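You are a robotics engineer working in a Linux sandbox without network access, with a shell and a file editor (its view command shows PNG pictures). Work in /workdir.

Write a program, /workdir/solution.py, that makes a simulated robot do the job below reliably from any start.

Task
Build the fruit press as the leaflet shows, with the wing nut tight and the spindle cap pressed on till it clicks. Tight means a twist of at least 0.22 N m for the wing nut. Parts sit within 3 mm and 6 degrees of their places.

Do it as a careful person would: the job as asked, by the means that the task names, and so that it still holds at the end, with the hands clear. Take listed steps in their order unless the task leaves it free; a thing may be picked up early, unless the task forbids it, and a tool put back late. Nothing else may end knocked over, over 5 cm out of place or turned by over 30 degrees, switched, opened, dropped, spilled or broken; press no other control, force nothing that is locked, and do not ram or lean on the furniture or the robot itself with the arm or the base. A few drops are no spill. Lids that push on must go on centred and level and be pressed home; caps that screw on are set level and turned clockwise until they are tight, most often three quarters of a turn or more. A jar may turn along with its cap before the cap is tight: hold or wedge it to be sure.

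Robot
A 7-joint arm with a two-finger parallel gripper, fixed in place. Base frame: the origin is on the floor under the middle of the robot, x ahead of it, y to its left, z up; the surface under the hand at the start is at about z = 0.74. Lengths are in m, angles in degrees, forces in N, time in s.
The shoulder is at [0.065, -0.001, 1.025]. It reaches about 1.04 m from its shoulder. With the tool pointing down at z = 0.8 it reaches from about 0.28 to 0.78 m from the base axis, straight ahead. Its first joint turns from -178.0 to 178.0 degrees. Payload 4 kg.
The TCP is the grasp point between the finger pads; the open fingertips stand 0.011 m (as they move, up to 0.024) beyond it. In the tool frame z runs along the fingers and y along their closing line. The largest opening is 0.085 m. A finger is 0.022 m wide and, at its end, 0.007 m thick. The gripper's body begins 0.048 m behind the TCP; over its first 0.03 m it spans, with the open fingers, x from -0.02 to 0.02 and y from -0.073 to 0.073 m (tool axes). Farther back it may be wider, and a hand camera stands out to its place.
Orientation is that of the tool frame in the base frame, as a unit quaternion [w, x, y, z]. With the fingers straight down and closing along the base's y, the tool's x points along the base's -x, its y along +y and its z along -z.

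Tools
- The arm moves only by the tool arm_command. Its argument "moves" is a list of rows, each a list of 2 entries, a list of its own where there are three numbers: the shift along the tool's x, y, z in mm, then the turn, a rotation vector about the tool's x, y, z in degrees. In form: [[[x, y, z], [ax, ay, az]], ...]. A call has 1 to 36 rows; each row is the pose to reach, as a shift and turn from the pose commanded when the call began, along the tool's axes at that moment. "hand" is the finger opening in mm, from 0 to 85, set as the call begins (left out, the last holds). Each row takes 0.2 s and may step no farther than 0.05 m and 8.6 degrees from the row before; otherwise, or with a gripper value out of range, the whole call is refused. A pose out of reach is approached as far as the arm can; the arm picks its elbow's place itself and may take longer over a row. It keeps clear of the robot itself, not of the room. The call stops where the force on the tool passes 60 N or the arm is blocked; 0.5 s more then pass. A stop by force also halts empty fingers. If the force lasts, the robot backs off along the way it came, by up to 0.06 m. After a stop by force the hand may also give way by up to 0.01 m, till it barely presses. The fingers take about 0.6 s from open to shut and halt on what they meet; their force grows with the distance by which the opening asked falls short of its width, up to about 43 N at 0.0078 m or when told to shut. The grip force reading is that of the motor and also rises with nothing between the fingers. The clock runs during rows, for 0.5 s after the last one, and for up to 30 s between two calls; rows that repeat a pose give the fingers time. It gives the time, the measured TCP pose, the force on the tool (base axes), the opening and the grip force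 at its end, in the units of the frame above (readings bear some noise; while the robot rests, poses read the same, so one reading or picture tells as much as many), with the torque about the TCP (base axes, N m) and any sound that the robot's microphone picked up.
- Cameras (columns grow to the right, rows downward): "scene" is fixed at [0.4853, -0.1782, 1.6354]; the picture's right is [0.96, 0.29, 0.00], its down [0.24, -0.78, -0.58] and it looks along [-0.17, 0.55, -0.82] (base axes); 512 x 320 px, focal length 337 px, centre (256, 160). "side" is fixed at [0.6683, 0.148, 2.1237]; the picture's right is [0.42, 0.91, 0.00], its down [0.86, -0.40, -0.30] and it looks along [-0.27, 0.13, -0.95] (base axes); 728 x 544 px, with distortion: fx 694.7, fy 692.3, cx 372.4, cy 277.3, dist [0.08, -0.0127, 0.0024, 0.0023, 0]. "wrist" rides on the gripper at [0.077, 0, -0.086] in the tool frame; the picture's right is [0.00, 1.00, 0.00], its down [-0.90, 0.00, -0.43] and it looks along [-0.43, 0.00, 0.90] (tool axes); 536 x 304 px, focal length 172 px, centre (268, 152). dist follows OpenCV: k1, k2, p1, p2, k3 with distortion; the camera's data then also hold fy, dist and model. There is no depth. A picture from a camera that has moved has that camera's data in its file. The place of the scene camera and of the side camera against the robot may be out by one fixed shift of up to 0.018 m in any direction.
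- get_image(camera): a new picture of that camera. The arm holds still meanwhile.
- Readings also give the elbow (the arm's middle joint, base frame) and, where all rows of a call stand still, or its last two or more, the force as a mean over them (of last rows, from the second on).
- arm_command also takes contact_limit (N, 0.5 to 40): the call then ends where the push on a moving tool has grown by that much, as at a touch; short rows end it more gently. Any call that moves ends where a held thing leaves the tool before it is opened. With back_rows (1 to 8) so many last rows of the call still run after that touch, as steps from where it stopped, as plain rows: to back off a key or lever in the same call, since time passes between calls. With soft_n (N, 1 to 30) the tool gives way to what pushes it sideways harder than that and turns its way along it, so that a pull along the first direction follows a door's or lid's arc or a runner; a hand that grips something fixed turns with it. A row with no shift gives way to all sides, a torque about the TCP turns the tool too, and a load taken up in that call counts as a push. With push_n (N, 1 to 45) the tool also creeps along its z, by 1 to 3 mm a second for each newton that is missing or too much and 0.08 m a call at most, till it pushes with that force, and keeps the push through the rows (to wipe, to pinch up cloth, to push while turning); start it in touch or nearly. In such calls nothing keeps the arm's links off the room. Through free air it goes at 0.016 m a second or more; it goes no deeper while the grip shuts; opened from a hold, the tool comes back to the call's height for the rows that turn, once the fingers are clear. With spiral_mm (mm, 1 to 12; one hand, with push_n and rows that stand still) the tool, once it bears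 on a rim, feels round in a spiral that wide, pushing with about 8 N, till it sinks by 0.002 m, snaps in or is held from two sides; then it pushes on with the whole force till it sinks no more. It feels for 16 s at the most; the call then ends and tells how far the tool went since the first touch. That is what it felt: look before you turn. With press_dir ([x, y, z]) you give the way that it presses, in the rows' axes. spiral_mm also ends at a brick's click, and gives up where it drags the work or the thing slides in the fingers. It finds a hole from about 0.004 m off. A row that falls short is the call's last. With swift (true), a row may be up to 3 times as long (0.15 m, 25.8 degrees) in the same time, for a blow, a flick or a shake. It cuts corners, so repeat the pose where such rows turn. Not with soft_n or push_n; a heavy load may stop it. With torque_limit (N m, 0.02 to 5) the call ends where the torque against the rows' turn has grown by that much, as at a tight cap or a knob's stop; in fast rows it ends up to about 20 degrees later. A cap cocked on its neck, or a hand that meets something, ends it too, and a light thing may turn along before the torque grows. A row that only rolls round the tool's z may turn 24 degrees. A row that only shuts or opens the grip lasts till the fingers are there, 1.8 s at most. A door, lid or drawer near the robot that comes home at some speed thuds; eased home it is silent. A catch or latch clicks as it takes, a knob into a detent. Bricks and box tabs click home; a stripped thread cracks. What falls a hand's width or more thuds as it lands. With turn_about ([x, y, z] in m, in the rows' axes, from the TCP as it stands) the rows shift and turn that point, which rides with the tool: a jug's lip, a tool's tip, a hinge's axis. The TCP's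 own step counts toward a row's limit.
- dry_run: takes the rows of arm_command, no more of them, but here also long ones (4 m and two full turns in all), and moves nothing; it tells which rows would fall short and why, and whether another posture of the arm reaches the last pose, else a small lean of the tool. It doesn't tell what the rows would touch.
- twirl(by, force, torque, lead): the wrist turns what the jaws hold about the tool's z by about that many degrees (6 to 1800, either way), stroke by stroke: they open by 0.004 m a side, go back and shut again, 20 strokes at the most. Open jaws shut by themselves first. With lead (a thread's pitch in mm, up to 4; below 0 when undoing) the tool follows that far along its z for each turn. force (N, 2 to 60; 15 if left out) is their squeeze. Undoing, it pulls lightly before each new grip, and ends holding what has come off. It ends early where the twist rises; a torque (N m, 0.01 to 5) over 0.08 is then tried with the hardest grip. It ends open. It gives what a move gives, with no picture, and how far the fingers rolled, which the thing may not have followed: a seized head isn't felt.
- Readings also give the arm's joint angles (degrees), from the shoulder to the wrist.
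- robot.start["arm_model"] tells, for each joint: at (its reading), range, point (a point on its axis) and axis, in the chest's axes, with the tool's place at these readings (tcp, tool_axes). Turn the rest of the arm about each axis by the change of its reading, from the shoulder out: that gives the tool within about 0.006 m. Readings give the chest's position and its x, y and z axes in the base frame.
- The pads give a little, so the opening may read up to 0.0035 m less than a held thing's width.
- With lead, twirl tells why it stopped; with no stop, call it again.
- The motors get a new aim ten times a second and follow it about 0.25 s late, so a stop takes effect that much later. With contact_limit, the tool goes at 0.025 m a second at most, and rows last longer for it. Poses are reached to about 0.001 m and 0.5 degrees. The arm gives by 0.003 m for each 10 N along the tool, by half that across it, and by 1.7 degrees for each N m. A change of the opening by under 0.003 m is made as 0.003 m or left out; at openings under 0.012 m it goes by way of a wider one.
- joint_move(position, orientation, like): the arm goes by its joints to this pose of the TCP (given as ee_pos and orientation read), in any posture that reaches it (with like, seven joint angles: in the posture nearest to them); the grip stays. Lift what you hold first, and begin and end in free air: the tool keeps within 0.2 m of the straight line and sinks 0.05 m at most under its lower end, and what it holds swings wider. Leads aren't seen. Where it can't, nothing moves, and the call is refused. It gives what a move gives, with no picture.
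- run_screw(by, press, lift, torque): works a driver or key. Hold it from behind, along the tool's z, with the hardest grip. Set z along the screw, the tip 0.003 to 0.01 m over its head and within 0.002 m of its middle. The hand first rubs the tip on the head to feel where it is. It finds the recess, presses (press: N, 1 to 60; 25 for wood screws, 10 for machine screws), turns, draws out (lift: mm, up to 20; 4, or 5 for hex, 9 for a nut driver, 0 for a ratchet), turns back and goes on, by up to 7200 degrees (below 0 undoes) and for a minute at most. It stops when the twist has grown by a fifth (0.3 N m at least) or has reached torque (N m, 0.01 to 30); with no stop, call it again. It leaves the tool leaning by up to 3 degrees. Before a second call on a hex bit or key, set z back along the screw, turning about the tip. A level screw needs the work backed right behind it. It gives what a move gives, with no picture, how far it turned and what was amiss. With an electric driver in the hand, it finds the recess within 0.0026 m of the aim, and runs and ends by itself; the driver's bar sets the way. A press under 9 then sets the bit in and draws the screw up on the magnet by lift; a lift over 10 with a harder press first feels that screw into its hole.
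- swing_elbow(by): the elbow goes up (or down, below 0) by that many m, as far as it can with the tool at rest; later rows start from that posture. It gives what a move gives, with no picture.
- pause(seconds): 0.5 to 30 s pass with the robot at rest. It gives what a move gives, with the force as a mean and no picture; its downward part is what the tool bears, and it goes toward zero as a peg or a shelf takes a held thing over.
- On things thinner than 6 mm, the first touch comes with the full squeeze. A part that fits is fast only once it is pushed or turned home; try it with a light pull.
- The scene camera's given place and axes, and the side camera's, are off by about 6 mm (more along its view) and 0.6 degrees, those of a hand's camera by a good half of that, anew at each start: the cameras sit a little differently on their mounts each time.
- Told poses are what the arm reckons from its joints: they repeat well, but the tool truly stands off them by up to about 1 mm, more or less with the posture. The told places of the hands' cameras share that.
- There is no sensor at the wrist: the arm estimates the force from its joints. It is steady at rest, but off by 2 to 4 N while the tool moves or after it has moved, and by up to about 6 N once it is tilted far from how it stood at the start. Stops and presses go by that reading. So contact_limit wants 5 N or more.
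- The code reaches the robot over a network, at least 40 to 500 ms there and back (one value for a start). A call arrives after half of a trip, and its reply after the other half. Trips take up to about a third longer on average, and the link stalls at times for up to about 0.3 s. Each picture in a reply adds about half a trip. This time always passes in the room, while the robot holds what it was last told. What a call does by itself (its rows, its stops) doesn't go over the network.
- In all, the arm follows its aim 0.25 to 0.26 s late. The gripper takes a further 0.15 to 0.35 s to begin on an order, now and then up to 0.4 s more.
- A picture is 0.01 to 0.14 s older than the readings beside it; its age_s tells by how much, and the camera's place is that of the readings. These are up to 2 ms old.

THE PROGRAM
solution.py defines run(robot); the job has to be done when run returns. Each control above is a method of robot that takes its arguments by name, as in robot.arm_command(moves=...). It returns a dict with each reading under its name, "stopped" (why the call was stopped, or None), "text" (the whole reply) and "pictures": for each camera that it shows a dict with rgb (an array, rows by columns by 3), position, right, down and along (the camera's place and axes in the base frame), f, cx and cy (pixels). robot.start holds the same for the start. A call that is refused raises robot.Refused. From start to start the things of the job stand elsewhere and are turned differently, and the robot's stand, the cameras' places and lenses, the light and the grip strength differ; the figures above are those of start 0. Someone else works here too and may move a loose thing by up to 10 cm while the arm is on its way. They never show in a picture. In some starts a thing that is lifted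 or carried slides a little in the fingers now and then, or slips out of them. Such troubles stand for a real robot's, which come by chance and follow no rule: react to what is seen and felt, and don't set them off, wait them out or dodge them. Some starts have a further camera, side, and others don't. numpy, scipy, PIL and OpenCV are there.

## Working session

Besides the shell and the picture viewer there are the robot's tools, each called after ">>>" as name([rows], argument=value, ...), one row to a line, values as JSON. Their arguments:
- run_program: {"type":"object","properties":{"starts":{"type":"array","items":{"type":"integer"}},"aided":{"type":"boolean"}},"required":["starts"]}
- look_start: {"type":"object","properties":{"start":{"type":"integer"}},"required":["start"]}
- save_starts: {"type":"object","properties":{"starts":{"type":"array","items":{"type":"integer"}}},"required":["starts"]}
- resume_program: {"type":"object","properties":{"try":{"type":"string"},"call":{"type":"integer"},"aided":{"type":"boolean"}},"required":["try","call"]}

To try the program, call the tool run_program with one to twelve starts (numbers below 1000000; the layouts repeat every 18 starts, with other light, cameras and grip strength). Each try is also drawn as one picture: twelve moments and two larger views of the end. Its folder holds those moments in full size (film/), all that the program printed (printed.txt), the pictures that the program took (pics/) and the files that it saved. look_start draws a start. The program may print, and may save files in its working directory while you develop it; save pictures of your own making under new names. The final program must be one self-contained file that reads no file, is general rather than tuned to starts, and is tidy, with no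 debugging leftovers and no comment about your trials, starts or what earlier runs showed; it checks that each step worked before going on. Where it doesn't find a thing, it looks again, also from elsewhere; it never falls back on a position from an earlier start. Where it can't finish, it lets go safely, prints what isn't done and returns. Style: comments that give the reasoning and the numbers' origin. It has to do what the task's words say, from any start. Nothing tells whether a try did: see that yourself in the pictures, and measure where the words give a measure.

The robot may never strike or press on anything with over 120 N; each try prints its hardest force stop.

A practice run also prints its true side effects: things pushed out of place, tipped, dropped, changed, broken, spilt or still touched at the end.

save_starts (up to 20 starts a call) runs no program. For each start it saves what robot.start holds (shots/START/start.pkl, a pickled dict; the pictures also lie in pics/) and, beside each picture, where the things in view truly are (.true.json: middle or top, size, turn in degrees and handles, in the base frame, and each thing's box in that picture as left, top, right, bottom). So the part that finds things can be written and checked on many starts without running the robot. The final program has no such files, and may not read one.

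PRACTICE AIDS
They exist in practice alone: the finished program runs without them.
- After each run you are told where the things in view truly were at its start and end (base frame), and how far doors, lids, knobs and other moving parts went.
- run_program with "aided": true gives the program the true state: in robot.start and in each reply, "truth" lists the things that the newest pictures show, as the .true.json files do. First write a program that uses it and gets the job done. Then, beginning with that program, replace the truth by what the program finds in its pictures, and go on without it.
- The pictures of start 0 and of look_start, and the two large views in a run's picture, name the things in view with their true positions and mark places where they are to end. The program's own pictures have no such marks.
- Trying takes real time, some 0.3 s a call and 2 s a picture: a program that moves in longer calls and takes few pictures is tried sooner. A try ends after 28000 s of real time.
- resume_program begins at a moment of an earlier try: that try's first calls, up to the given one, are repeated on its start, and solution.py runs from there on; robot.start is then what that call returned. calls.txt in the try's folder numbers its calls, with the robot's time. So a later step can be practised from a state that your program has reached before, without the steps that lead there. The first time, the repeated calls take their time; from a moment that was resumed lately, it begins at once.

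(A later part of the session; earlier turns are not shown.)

```bash
cd /workdir; cat src/p5*
```

```text
# ---------------------------------------------------------------------------- what stands where

class Thing:
    """Something seen.  One that is in a rack, on the stand or in the hand moves with that."""

    def __init__(self, name, pose, on=None):
        self.name, self.shape = name, SHAPES[name]
        self.attempts, self.finds = 0, []   # how much it has been worked on, and where searches for it ended
        self.put(pose, on)

    def put(self, pose, on=None):
        self.on, self.local, self.lost = on, pose if on is None else inv(on.pose) @ pose, False

    @property
    def pose(self):
        return self.local if self.on is None else self.on.pose @ self.local

    @property
    def middle(self):
        return carry(self.pose, middle_of(self.name))

    def skin(self, step=0.004):
        return carry(self.pose, skin_of(self.name, step))


@functools.cache
def hand_points(gap_mm):
    """Points on the fingers' ends, and points on the rest of the hand."""
    solids = hand_shape(gap_mm / 1000)
    ends = [solids[k] for k in (0, 1, 6, 7)]
    return (np.vstack([s.surface(0.003) for s in ends]),
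            np.vstack([s.surface(0.016 if s.bound > 0.1 else 0.008) for s in solids if s not in ends]))


def hand_skin(*gaps):
    """The same, for several openings together."""
    return [np.vstack([hand_points(round(1000 * gap))[k] for gap in gaps]) for k in (0, 1)]


def clearance(points, solids, enough=0.02):
    """The least distance of the points from the bench and the solids, if less than enough."""
    low, high = points.min(0), points.max(0)
    least = min(enough, low[2] - BENCH)
    for solid in solids:
        margin = max(least, 0)
        if not solid.hollow and (solid.low < high + margin).all() and (solid.high > low - margin).all():
            near = points[((points > solid.low - margin) & (points < solid.high + margin)).all(1)]
            least = min(least, solid.distance(near).min(initial=least))
        if least < -0.003:
            break
    return least


class Relief:
    """A map of how high the hand has to stay, and of where a fall would do the most harm."""

    CELL, EDGE, CELLS = 0.004, -0.4, 420
    MARGIN = 0.018   # for the arm's lag in bends, and for a part that sinks in the fingers

    def __init__(self, things, ground):
        # Flat parts may have been moved anywhere, so the whole bench counts as 25 mm high.
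        heights = np.zeros((self.CELLS, self.CELLS), np.float32)
        for thing in things:
            skin = thing.skin(0.003)
            np.maximum.at(heights, self.index(skin), skin[:, 2] - BENCH)
        self.floor = BENCH + self.MARGIN + self.widened(heights.clip(0.025), self.MARGIN)
        beyond = np.ones_like(heights)
        if len(ground):
            cv2.fillConvexPoly(beyond, cv2.convexHull(np.column_stack(self.index(ground)[::-1]).astype(np.int32)), 0)
        self.taken = np.maximum(heights > 0, beyond)
        self.room = distance_transform_edt(self.taken == 0) * self.CELL
        self.harm = cv2.blur(self.taken + 2 * beyond + 2 * (heights > 0.04), (15, 15))

    def index(self, points):
        return tuple(np.rint((points[..., :2] - self.EDGE) / self.CELL).clip(0, self.CELLS - 1).astype(int).T)

    def widened(self, heights, margin):
        return cv2.dilate(heights, cv2.getStructuringElement(cv2.MORPH_ELLIPSE, (2 * round(margin / self.CELL) + 1,) * 2))

    def lack(self, points):
        """How far the points must rise to be clear; below 0, how far they may sink."""
        return (self.floor[self.index(points)] - points[:, 2]).max()


class Bench:
    """Knows what stands where, keeps that up to date, and moves the hand round it."""

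    FOUND = 0.49   # things score 0.55 or more; look-alikes, such as ruddy shadows, up to 0.47

    def __init__(self, arm):
        self.arm, self.things, self.stand, self.knocks = arm, [], None, 0
        self.ground = np.zeros((0, 3))   # points known to be over the bench

    def named(self, name):
        return [t for t in self.things if t.name == name]

    def riders(self, host):
        return [t for t in self.things if t.on is host]

    @property
    def held(self):
        return next(iter(self.riders(self.arm)), None)

    def standing(self, *but):
        return [t for t in self.things if t not in but and t.on not in but + (self.arm,) and not (t.lost and t.name in PARTS)]

    def lost_hosts(self):
        return [t for t in self.things if t.lost and t.name not in PARTS]

    def has_plate(self):
        return any(t.name == "plate" for t in self.riders(self.stand))

    def solids(self, *but):
        """The solids of all that stands about, but for these things and what is on them."""
        return [s for t in self.standing(*but) for s in placed(t.shape, t.pose) if not s.hollow]

    def relief(self, *but):
        return Relief(self.standing(*but), self.ground)

    def shows(self, thing, view):
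        """Whether other things leave enough of a thing in sight to fit it."""
        return hidden(thing.skin(0.01), view.eye, self.solids(thing)).mean() < 0.6

    def with_riders(self, thing):
        """A thing's shape, and the shapes of what is on it without their colours."""
        riders = [s for t in self.riders(thing) for s in placed(t.shape, t.local)]
        for solid in riders:
            solid.colour = None
        return thing.shape + riders

    def sockets(self, but):
        """The pockets and slots in which no other stave stands: what they are in, and where."""
        every = [(rack, pocket) for rack in self.named("rack") for pocket in POCKETS] + [(self.stand, slot) for slot in SLOTS]
        return [(host, seat) for host, seat in every if all(t is but or apart(t.local, seat) > 0.008 for t in self.riders(host))]

    # Moving

    def route(self, goal, bow, points, relief):
        """Poses from over the hand to over goal that clear everything.  An empty hand stays up.
        A part goes as low as it can, so that it would not fall far.  It does not climb beside
        the stand, though, where it would be hard to pick up."""
        way = self.arm.across(self.arm.aim, goal, bow)
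        ends, k = (way[0][2, 3], goal[2, 3]), np.arange(len(way))
        heights = np.full(len(way), max(ends))
        least = heights * (not self.held or bool(self.lost_hosts()))
        least[[0, -1]] = np.maximum(least[0], ends)
        slopes = 0.03 * (abs(k[:, None] - k) - 1).clip(0)
        beside = [bool(self.held) and norm((P - self.stand.pose)[:2, 3]) < 0.15 for P in way]
        for _ in range(3):   # height and lean depend on each other
            poses = [self.arm.in_reach(raised(P, height - P[2, 3])) for P, height in zip(way, heights)]
            needs = np.maximum(heights + [relief.lack(carry(P, points)) for P in poses], least)
            needs[beside] = needs[beside].max(initial=0)
            heights = (needs - slopes).max(1)
        return [self.arm.in_reach(raised(P, height - P[2, 3])) for P, height in zip(way, heights)]

    def move(self, goal, opening=None):
        """Straight up, across, and straight down to goal.  A part goes round things, not over them."""
        arm, part, relief = self.arm, self.held, self.relief()
        points = np.vstack(hand_skin(arm.gap, arm.gap if opening is None else opening) + ([carry(part.local, skin_of(part.name, 0.005))] if part else []))

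        def risk(way):
            places = np.array([carry(P @ part.local, middle_of(part.name)) for P in way])
            lengths = norm(np.diff(places, axis=0), axis=1) + 0.003
            return lengths @ (1 + (places[:, 2] - BENCH) / 0.1 + 2 * relief.harm[relief.index(places)])[1:]

        bows = [(0, 0, 0)] + [reach * toward(a) for reach in (0.05, 0.1) for a in range(0, 360, 45) if part]
        ways = [self.route(goal, bow, points, relief) for bow in bows]
        way, rows = min(ways, key=risk) if part else ways[0], [arm.aim]
        legs = [[raised(arm.aim, z) for z in ticks(0, way[0][2, 3] - arm.aim[2, 3], 0.01)],
                [P for A, B in zip(way, way[1:]) for P in straight(A, B, 0.012)],
                [raised(goal, z) for z in ticks(way[-1][2, 3] - goal[2, 3], 0, 0.01)]]
        for leg in legs:
            leg = [arm.in_reach(P) for P in leg]
            if apart(rows[-1], leg[-1]) > 0.001 or norm(turn_between(rows[-1], leg[-1])) > 0.1:
                rows += thinned(rows[-1], leg) + leg[-1:]   # the repeat keeps the arm from cutting the corner
            if opening and opening > arm.gap + 0.01 and len(rows) > 1 and relief.lack(carry(arm.aim, points)) > 0.01:
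                self.go(rows[1:])   # the fingers open only once they are out from between things
                rows = [arm.aim]
        self.go(rows[1:] or rows, opening)

    def go(self, rows, opening=None):
        if self.arm.send(rows, opening):
            self.knocks += 1
            raise (Missed if self.knocks < 3 else Stuck)("the arm ran into something")

    def look_from(self, eye, heading):
        """A picture of the bench below the point eye."""
        T = hand_at((0, 0, 0), heading, -8)
        self.move(shift(*(eye - carry(T, CAMERA))) @ T, None if self.held else 0.085)
        return self.arm.look()

    def look_round(self, point, rise, back, floor):
        """Pictures of a point from four sides: from rise above it and back from it, or as much
        higher as keeps the hand off things and over the height floor."""
        arm, relief, points, views = self.arm, self.relief(), np.vstack(hand_skin(0.085)), []
        for roll in sorted((135, 45, -45, -135), reverse=arm.roll > 0):
            heading = roll - 180 + arm.azimuth(shift(*point))
            T = hand_at(point + rise * Z - back * toward(heading), heading)
            while relief.lack(hand := carry(arm.in_reach(T), points)) > 0 or hand[:, 2].min() < floor:
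                T = raised(T, 0.01)
            self.move(T, 0.085)
            views.append(arm.look())
        return views

    # Finding everything at the start

    def sweep(self, radius=0.6):
        """Pictures of all the bench within reach.  They are widest across the camera's heading."""
        azimuths = [5, 27, 49, 71, 93][::1 if bearing(self.arm.pose[:3, 3]) < 49 else -1]
        return [self.look_from(radius * toward(a) + 1.11 * Z, a - 90) for a in azimuths]

    def places(self, step, but=None):
        """Places within reach that nothing known covers."""
        places = grid(ticks(-0.3, 1.0, step), ticks(-0.3, 1.0, step), [BENCH])
        places = places[(abs(norm(places[:, :2], axis=1) - 0.65) < 0.35) & (abs(bearing(places.T) - 50) < 65)]
        return places[~hidden(places + 0.001 * Z, 100 * Z, self.solids(*[but] * bool(but)))]

    def likeliest(self, thing, views):
        """The best pose for a thing that stands upright on the bench, and its score."""
        shape, around = self.with_riders(thing), self.solids(thing)
        poses = spot(views, shape, self.places(0.004, thing), around, [0] if thing.name == "stand" else None)
        if thing.name == "rack":   # its colour hardly tells where along its length it is
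            slides = ticks(-0.07, 0.07, 0.002), ticks(-0.006, 0.006, 0.002), 0, 0, 0, ticks(-3, 3, 1)
            poses += [align(views, shape, T, variants(T, T, *slides), around) for T in poses[:3]]
        if thing.name == "block":   # a ruddy shadow beside it hides how it is turned
            poses += [T @ spin(Z, a) for T in poses for a in range(30, 180, 30)]
        return max((settle(views, shape, T, around) for T in poses), key=lambda f: f[1], default=(None, 0))

    def search(self, thing, views):
        """The pose of such a thing.  If the views don't show it clearly, more are taken, nearer
        and farther out.  In the end less will do, as it is looked at again before it is touched."""
        for radius, least in ((None, self.FOUND), (0.5, self.FOUND), (0.7, 0.35)):
            if radius:
                views += self.sweep(radius)
            T, score = self.likeliest(thing, views)
            if score > least:
                return find_spout(views, T, 3, self.solids(thing)) if thing.name == "stand" else T
        raise Stuck(f"the {thing.name} is nowhere to be seen")

    def add(self, name, views):
        thing = Thing(name, UPRIGHT)
        self.things += [thing] + [Thing("stave", pocket, on=thing) for pocket in POCKETS if name == "rack"]
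        thing.put(self.search(thing, views))
        return thing

    def survey(self):
        """Finds everything, and how the camera sits on its mount."""
        for _ in range(3):
            self.things, views = [], self.sweep()
            self.stand = self.add("stand", views)
            views += self.look_round(carry(self.stand.pose, SPINDLE_TOP * Z), 0.035, 0, BENCH)
            near = [v for v in views if norm((v.eye - self.stand.pose[:3, 3])[:2]) < 0.35]
            mount, T, share = calibrate(near, self.stand.pose)
            if share > 0.75:   # 0.95 is usual
                break
        else:
            raise Stuck("the pictures of the stand don't agree")
        self.arm.mount = mount
        for view in views:
            view.remount(mount)
        self.stand.put(find_spout(views, T, 30))
        facing, places = bearing(T[:3, 3]), self.places(0.012)   # the leaflet stands behind the stand and faces the robot
        places = places[norm(places - T[:3, 3] - 0.3 * toward(facing), axis=1) < 0.22]
        self.things.append(Thing("leaflet", find_leaflet(views, places, facing + ticks(-30, 30, 3))))
        # Big things first: they hide the small ones, and rule out look-alikes.
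        for name in ("hoop", "rack", "rack", "disc", "plate", "block", "nut", "cap", "collar"):
            self.add(name, views)
        self.ground = np.vstack([t.skin(0.02) for t in self.things])

    # Keeping up

    def fit_seated(self, name, views, T, around):
        """Fits a part that is about at its seat T, allowing for the play that it has there."""
        shape = SHAPES[name]
        if name != "stave":
            # A block or nut may be turned any way, and its edges alone are easily taken for others.
            turned, fits = not is_round(shape, UPRIGHT), []
            for P in (T @ spin(Z, a) for a in (range(-80, 100, 20) if turned else [0])):
                tries = variants(P, P, 0, 0, ticks(0, 0.015, 0.003), 0, 0, ticks(-10, 10, 2) if turned else 0)
                fits.append(refit(views, shape, P, tries, (0.001, 0.001, 0.001, 0.5, 0.5, 3), around, P))
            return max(fits, key=lambda f: f[1] + likeness(views, shape, f[0], around))
        foot = T @ shift(z=0.007)
        tries = variants(T, foot, 0, 0, 0, ticks(-6, 6, 1), ticks(-10, 10, 1), 0)
        return refit(views, shape, T, tries, (0.0005, 0.0005, 0, 1, 1, 0.5), around, foot)

    def follow(self, thing, views):
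        """Refits a thing that should be about where it was.  Tells whether it is."""
        T, shape, around = thing.pose, self.with_riders(thing), self.solids(thing)
        if self.held:
            around += placed(self.held.shape, self.held.pose)
        if thing.on:
            # Among its neighbours a part may be told by its edges or by its colour, seldom by both.
            # An empty seat matches at most 0.63 of the edges, and has a likeness under 0.05.
            T, share = self.fit_seated(thing.name, views, T, around)
            score = max(share - 0.25, likeness(views, shape, T, around) + 0.28)
            if tilt_of(T) < 1.5:   # then its weight stands it upright
                T = about(T[:3, 3], spin(tipping(T[:3, 2], Z))) @ T
        elif thing.name in ("stand", "rack"):
            T, score = refit(views, shape, T, nearby(T, 0.008, 4), (0.0015, 0.0015, 0, 0, 0, 1), around)
            score += 0.1   # many of their edges lie in the dark between staves
        else:
            T, score = settle(views, shape, T, around, 0.004)
            score += 0.2 * bool(thing.finds)   # one that has fallen may lie in shadow or among others
        if score > 0.45:
            thing.put(T, thing.on)
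        return score > 0.45

    def guesses(self, part, views, near, reach, hunches=()):
        """Where a part may be, best first: a score, the pose, and what it sits in or on."""
        known, found = self.solids(part), []
        evidence = Evidence(views, part.name, known, near, reach)
        for score, T in evidence.poses(hunches):
            on_spindle = norm((T - self.stand.pose)[:2, 3]) < 0.004 and abs(T[2, 2]) > 0.98
            # Where an earlier search ended, the part could not be taken, so it may not be there at all.
            doubt = 0.1 * sum(norm(carry(T, middle_of(part.name)) - middle) < 0.004 for middle in part.finds)
            if norm(T[:2, 3]) < 1:   # the hand gets no farther
                found.append((score - doubt, T, self.stand if on_spindle else None))
        for host, seat in self.sockets(part) if part.name == "stave" else [(self.stand, shift(z=PARTS[part.name].low))]:
            if norm((carry(host.pose, seat[:3, 3]) - near)[:2]) < reach:
                T, share = self.fit_seated(part.name, views, host.pose @ seat, known)
                found.append((evidence.judge(T, share, seated=True), T, host))
        # No grip will try out a part that seems to be in its seat, so that has to be clear.
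        return sorted((guess for guess in found if guess[2] is None or guess[0] > self.FOUND), key=first, reverse=True)

    def find_host(self, host):
        """Finds the stand or a rack that has been moved with all that is on it."""
        T = self.search(host, self.sweep())
        reversed_rack = host.name == "rack" and T[:3, 0] @ host.pose[:3, 0] < 0   # it looks the same both ways
        host.put(T @ spin(Z, 180 * reversed_rack))

    def sightings(self, part, near):
        """Looks for a part round a point, and then closely at the two likeliest places."""
        near, tried = np.r_[near[:2], BENCH], []
        views = self.look_round(near, 0.24, 0.06, BENCH + SPINDLE_TOP + 0.03)
        for thing in self.standing():   # the fall may have shoved other things
            movable = thing.name == "block" or thing.name != "leaflet" and thing.on is not self.stand
            if movable and norm((thing.middle - near)[:2]) < 0.2:
                self.follow(thing, views)
        for score, T, _ in self.guesses(part, views, near, 0.24):
            middle, top = carry(T, middle_of(part.name)), carry(T, skin_of(part.name))[:, 2].max()
            if score > 0.2 and len(tried) < 2 and all(norm(middle - other) > 0.05 for other in tried):
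                tried.append(middle)
                yield from self.guesses(part, self.look_round(middle, 0.11, 0.03, top + 0.04), middle, 0.09, [T])[:1]

    def find_part(self, part):
        """Finds a part that has fallen or been moved: first round where it was, then everywhere.
        If nothing is clearly it, the likeliest sighting is taken, and the grip will tell."""
        areas, best = [part.middle, self.stand.middle] + [0.6 * toward(a) for a in (20, 45, 70, 90, 0)], (0.3, None, None)
        for sighting in (s for near in areas for s in self.sightings(part, near)):
            best = max(best, sighting, key=first)
            if best[0] > self.FOUND:
                break
        _, T, host = best
        if T is None:   # with the plate in, little of the basket's inside shows
            raise (Buried if self.has_plate() else Stuck)(f"the {part.name} is nowhere to be seen")
        part.put(max((T @ flip for flip in PARTS[part.name].flips), key=lambda P: P[2, 2]), host)
        part.finds.append(part.middle)
```

```bash
cd /workdir; cat src/p7*
```

```text
# ------------------------------------------------------------------------------------- the work

TOUCH = 9          # N; well over the 2 to 4 N by which the force reading wanders
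THREAD = 0.00175   # the spindle's pitch
TIGHT = 0.65       # N m; 0.22 is asked, but just after a turn the reading is up to 0.3 too high


class Builder:
    def __init__(self, robot):
        self.arm = Arm(robot)
        self.bench = Bench(self.arm)
        self.planner = Planner(self.bench)
        self.jobs = []       # the parts whose turn has come, with their seats
        self.unwanted = []   # parts that have to come out of the press, last first
        self.fastened = set()

    def descend(self, T, rise):
        """Comes down to T from rise above it.  Tells whether a touch ended that early."""
        path = [self.arm.in_reach(backed(T, z)) for z in ticks(rise, 0, 0.005)]
        return self.arm.send(straight(self.arm.aim, path[0], 0.005) + path[1:], contact_limit=TOUCH)

    def ascend(self, rise):
        self.arm.slide((backed(self.arm.aim, rise) - self.arm.aim)[:3, 3])

    def check(self, thing, view):
        """Makes sure that a thing, if any, and what it is on, are about where they were."""
        if thing is None:
            return
        self.check(thing.on, view)
        if not self.bench.follow(thing, [view]):
            thing.lost = True
            raise Missed(f"the {thing.name} is not where it should be")

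    # Taking

    def take(self, part, plan):
        """Looks at a part once more from close by, and grips it."""
        arm, hold, was = self.arm, plan.hold, part.pose
        goal = part.pose @ plan.same @ hold.tool
        rise = part.skin()[:, 2].max() + 0.02 - carry(goal, hand_skin(hold.opening)[0])[:, 2].min()
        self.bench.move(backed(goal, rise), hold.opening)
        view = arm.look()
        arm.rest()
        self.check(part if self.bench.shows(part, view) else part.on, view)   # if it is hidden, the grip will tell
        if apart(part.pose, was) > 0.008 or norm(turn_between(part.pose, was)) > 20:
            raise Missed(f"the {part.name} has moved")
        goal = part.pose @ plan.same @ hold.tool
        blocked = self.descend(goal, rise) and apart(arm.pose, goal) > 0.002
        if blocked or not arm.grip(hold.width):
            self.planner.failed.append(goal)
            part.lost = part.on is None   # a loose part may have been shoved
            arm.set_fingers(hold.opening)
            self.ascend(rise)
            raise Missed(f"the {part.name} could not be gripped")
        # The pads centre and square the part between them; along them it stays as it was.
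        off = np.r_[(inv(arm.pose) @ goal)[:3, 3], turn_between(arm.pose, goal)] * (1, 0, 1, 0, 1, 0)
        part.put(arm.pose @ nudge(off) @ inv(hold.tool), on=arm)

    def lift(self, part, socketed):
        """Draws a part out of its socket, or else out from under things and off the bench."""
        if socketed:
            return self.arm.slide(0.024 * part.pose[:3, 2] * np.sign(part.pose[2, 2]))
        offset = self.planner.way_out(part)
        if offset.any():
            self.arm.slide(offset + 0.003 * Z, contact_limit=TOUCH)
        self.arm.slide(0.024 * Z)

    def push(self, part, T, offset):
        """Pushes a part along the bench, with the shut fingers from the pose T."""
        arm = self.arm
        self.bench.move(backed(T, 0.04), 0)
        self.descend(T, 0.04)
        arm.slide(offset, contact_limit=TOUCH)
        self.ascend(0.04)
        part.put(shift(*offset) @ part.pose)
        part.lost = True

    def draw_near(self):
        """The nut needs an upright hand, which gets 0.69 from the shoulder at that height.  A stand
        that is farther off is drawn nearer by its rim.  Tells whether that had to be done."""
        arm, far = self.arm, norm((self.bench.stand.pose[:3, 3] - self.arm.shoulder)[:2])
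        if far < 0.688:
            return False
        _, T, offset = self.planner.drawing(far - 0.672)   # the stand lags the hand by up to 0.01
        self.bench.move(backed(T, 0.04), RIM_OPENING)
        if not self.descend(T, 0.04):
            arm.set_fingers(0)
            arm.slide(offset, 0.005, contact_limit=40)
            arm.rest()
            arm.set_fingers(RIM_OPENING)
        self.ascend(0.04)
        return True

    def follow_held(self, view):
        """Sees how the part lies in the fingers.  One picture cannot tell depth well, so only
        what the part can do is allowed for: sink between the pads, and swing on them."""
        part = self.bench.held
        pads = shift(*carry(view.tool, (0, 0, fingertip(view.gap) - 0.007)))
        closing, up = view.tool[:3, 1], upward(view.tool)
        pads[:3, :3] = np.c_[np.cross(closing, up), closing, up]
        tries = variants(part.pose, pads, 0, 0, ticks(-0.012, 0.004, 0.001), 0, ticks(-12, 12, 0.75), 0)
        T, share = refit([view], part.shape, part.pose, tries, (0.0004, 0.0004, 0.001, 0.3, 1.5, 0.3), self.bench.solids(), pads)
        part.put(T, on=self.arm)
        return share

    # Putting

    def lower(self, part, place):
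        """Lowers the held part into or over what takes it, till it rests on its seat."""
        arm, rise, tries = self.arm, place.guided + HOVER, 0
        aims = [np.zeros(3)] * 2 + [0.001 * toward(a) for a in (0, 180, 90, 270)]

        def short():
            return (part.pose - place.pose @ place.tipped)[2, 3]

        self.bench.move(raised(place.pose @ place.tipped @ inv(part.local), rise))
        for _ in range(16):
            view = arm.look()
            arm.rest()
            if self.bench.shows(part, view):
                self.follow_held(view)
            self.check(place.host, view)
            home = place.pose @ place.tipped @ shift(*aims[tries % 6])
            goal = home @ inv(part.local)
            hover = arm.in_reach(raised(goal, rise))
            if norm(turn_between(arm.aim, hover)) > 1.5 or apart(arm.aim, hover) > 0.006:
                arm.line(hover)
                continue
            # Each turn of the hand brings a new error of its own, so a small one is left as it is.
            goal = about(home[:3, 3], spin(hover[:3, :3] @ turn_between(hover, arm.aim))) @ goal
            if not self.descend(raised(goal, -0.003), rise - 0.001) and short() < -0.002:
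                arm.slide(-0.015 * Z, 0.003, contact_limit=TOUCH)   # nothing has held it up yet
            if tries and place.host and PARTS[part.name].entry == SPINDLE_TOP and abs(short() - place.guided) < 0.004:
                # It stands on the spindle's end again, so the hand feels round for the bore.
                arm.send([arm.aim] * 2, push_n=8, spiral_mm=3, press_dir=(-arm.aim[2, :3]).tolist())
                arm.rest()
            if 0.004 < short() < place.guided - 0.003:   # it has entered, but rubs
                arm.slide(-(short() + 0.003) * Z, 0.005, contact_limit=1.5 * TOUCH)
            if short() < (0.004 if place.host else 0.008):
                return
            self.ascend(rise - short())
            tries += 1
        raise Missed(f"the {part.name} does not go home")

    def let_go(self, part, place):
        self.arm.set_fingers(self.arm.gap + place.release)
        part.put(place.pose, on=place.host)
        self.ascend(place.guided + 0.02)

    def screw_down(self, nut):
        """Turns the nut down the thread in half turns, till the twist shows that it is tight."""
        arm, turned, width, top = self.arm, 0.0, self.arm.gap, self.arm.pose[2, 3]
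        x, y, collar_top = carry(self.bench.stand.pose, PARTS["nut"].low * Z)
        # The last turn is made slowly, since a stop by torque comes late.
        free = 360 * (nut.pose[2, 3] - collar_top) / THREAD - 300

        def upright(turn):
            # Fingertips that brushed the collar would turn it, and the block with it.
            height = max(top - 0.001 - THREAD * turned / 360, collar_top + fingertip(width) + 0.0045)
            return hand_at((x, y, height), heading_and_lean(arm.pose)[0] - turn)

        def turn(angle, step, **limits):
            start, before = arm.aim, heading_and_lean(arm.pose)[0]
            stopped = arm.send([start @ spin(Z, a) @ shift(z=THREAD * max(a, 0) / 360) for a in ticks(0, angle, step)[1:]], **limits)
            return stopped, (before - heading_and_lean(arm.pose)[0] + 90) % 360 - 90

        def regrip():
            arm.set_fingers(0.07)   # wide enough to pass the wings
            back = upright(-180)
            turn(-180, 23)
            arm.rest()   # only now has the arm sprung back from where the nut drew it
            arm.line(back)
            if not arm.grip(width):
                nut.lost = True
                raise Missed("the wing nut could not be gripped again")

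        arm.line(upright(0))
        for _ in range(40):
            if arm.roll < -20:
                regrip()
            stopped, angle = turn(min(180, arm.roll + ROLL), 20 if turned < free else 8, torque_limit=0.3)
            turned += angle
            # The pads may slip round the hub, by up to 35 degrees, before they bear on the wings.
            for _ in range(12 if stopped else 0):
                if arm.roll < -ROLL - 5:
                    break
                arm.send([arm.aim @ spin(Z, 4)] * 3)
                if arm.torque[2] > TIGHT:
                    return
        raise Stuck("the wing nut does not get tight")

    def press_on(self):
        """Presses the cap down in small steps till it clicks, which takes about 13 N."""
        arm = self.arm
        for _ in range(10):
            if "snap" in arm.heard or arm.force[2] > 32:
                break
            arm.send([raised(arm.aim, -0.0015)] * 2)
        arm.line(raised(arm.pose, 0.001))
        # Without a click, a light pull tells whether it is fast.
        if "snap" not in arm.heard and not arm.slide(0.006 * Z, 0.001, contact_limit=6):
            raise Missed("the cap does not click on")

    def carry_out(self, part, plan):
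        """Brings a part to the planned place.  In the press, it is fastened and looked at."""
        arm, stand, place, source = self.arm, self.bench.stand, plan.place, part.on
        self.take(part, plan)
        arm.heard = ""
        self.fastened.discard(part)
        if not (part.name == "nut" and source is stand):   # it may be on the thread already
            self.lift(part, source is not None)
            self.lower(part, place)
        if place.host is not stand:
            return self.let_go(part, place)
        if PARTS[part.name].driven:
            part.put(part.pose, on=stand)   # the hand must not try to lift it any more
            if part.name == "nut":
                self.screw_down(part)
            else:
                self.press_on()
            self.fastened.add(part)
            place = place._replace(seat=raised(place.seat, -PARTS[part.name].driven))
        self.let_go(part, place)
        if part.name != "stave":
            self.bench.move(hand_at(carry(stand.pose, (SPINDLE_TOP + 0.04) * Z), heading_and_lean(arm.pose)[0]), 0.085)
        self.check(part, arm.look())

    def put_aside(self, part):
        place = self.planner.aside(part)
        self.lower(part, place)
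        self.let_go(part, place)

    # Deciding what is next

    def is_seated(self, part, seat):
        """Well inside the 3 mm and 6 degrees allowed.  A stave that leans more would stop the hoop."""
        if part.lost or part.on is not self.bench.stand or PARTS[part.name].driven and part not in self.fastened:
            return False
        askew = abs(wrap(bearing(part.local[:3, 0]), 180)) if part.name == "block" else 0
        return apart(part.local, seat) < 0.0025 and tilt_of(part.local) < 2.3 and askew < 3

    def is_out(self, part):
        """Whether a part stands in a rack or lies on the bench itself."""
        return not part.lost and part is not self.bench.held and part.skin()[:, 2].min() < BENCH + RACK_FLOOR + 0.003

    def undone(self):
        return [job for job in self.jobs if not self.is_seated(*job)]

    def cover(self, part):
        """What to take off the press next to get at a part: its topmost part, or the nearest stave."""
        fitted = [other for other, _ in self.jobs if other.on is self.bench.stand and not other.lost]
        if fitted and fitted[-1].name == "stave":
            return min(fitted[1:], key=lambda stave: norm(stave.middle - part.middle))
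        return fitted[-1] if fitted else None

    def advance(self, part, seat):
        """Carries a part toward its seat.  If it lies where it is hard to grip, room is made first."""
        stand, plan = self.bench.stand, self.planner.choose(part, seat)
        local = carry(inv(stand.pose), part.skin())
        if part.on is stand:
            buried = part.name != "stave" and self.cover(part) is not part
        else:
            inside = norm(local.mean(0)[:2]) < SLOT_CIRCLE and SLOT_FLOOR < local[:, 2].mean() < BASKET_TOP
            buried = inside and (plan.taking > 1.5 * AWKWARD or self.bench.has_plate() and local[:, 2].max() < BASKET_TOP)
        if buried:
            raise Buried(f"the hand cannot get at the {part.name}")
        if plan.taking > AWKWARD and part.on is None:
            cost, T, offset = self.planner.pushing(part)
            if cost < min(plan.taking, 2 * AWKWARD):
                part.lost = True   # it is looked for after a push, and also before one if it was seen only from afar
                return self.push(part, T, offset) if part.finds else None
        if not plan.hold:
            part.lost = True   # it may have been seen wrongly
            raise Missed(f"the hand cannot get at the {part.name}")
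        self.carry_out(part, plan)

    def uncover(self, part):
        cover = self.cover(part)
        if cover is None or cover.name in ("disc", "hoop", "nut", "cap"):
            raise Stuck(f"the {part.name} is out of the hand's reach")
        self.unwanted += [part, cover]
        if cover.name == "plate":   # it brings up what lies on it
            part.put(part.pose, on=cover)
            part.lost = True

    def catch_up(self):
        """Does whatever is next, as things stand, till all parts whose turn has come are seen in their seats."""
        arm, bench = self.arm, self.bench
        while self.undone():
            self.unwanted = [part for part in self.unwanted if not self.is_out(part)]
            part, seat = (self.unwanted[-1], None) if self.unwanted else self.undone()[0]
            part.attempts += 1
            if part.attempts > 30 or len(part.finds) > 9:
                raise Stuck(f"the {part.name} does not get into its place")
            try:
                if bench.lost_hosts():
                    bench.find_host(bench.lost_hosts()[0])
                elif bench.held:
                    part = bench.held
                    self.put_aside(part)
                elif part.lost:
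                    bench.find_part(part)
                else:
                    self.advance(part, seat)
            except Buried:
                self.uncover(part)
            except Missed as why:
                if isinstance(why, Slipped):
                    part.put(part.pose)
                    part.lost = True
                if not bench.held:
                    arm.set_fingers(arm.gap + 0.006)

    def build(self):
        bench = self.bench
        bench.survey()
        for _ in range(2):
            if self.draw_near():
                bench.survey()
        for name, kind in PARTS.items():
            if name == "stave":
                self.jobs += zip(self.planner.share_out(bench.named(name)), SLOTS)
            else:
                self.jobs.append((bench.named(name)[0], shift(z=kind.low)))
            self.catch_up()
            if name == "stave":   # a later one may have nudged an earlier one
                views = bench.look_round(carry(bench.stand.pose, SPINDLE_TOP * Z), 0.035, 0, BENCH)
                for thing in [bench.stand] + bench.named(name):
                    thing.lost = not bench.follow(thing, views)
                self.catch_up()

    def leave(self):
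        """Puts down what is still held, and takes the hand clear."""
        arm, part = self.arm, self.bench.held
        if part:
            try:
                self.put_aside(part)
            except Stuck:
                arm.holding = 0.0
                arm.slide(-0.3 * Z, contact_limit=TOUCH)
        arm.set_fingers(arm.gap + 0.012)
        arm.slide(0.08 * Z)


def run(robot):
    builder = Builder(robot)
    try:
        builder.build()
        print("The fruit press is built.")
    except Stuck as trouble:
        done = {part.name for part, _ in builder.jobs} - {part.name for part, _ in builder.undone()}
        print(f"Stopped, as {trouble}.  Not fitted:", ", ".join(name for name in PARTS if name not in done))
    builder.leave()
```

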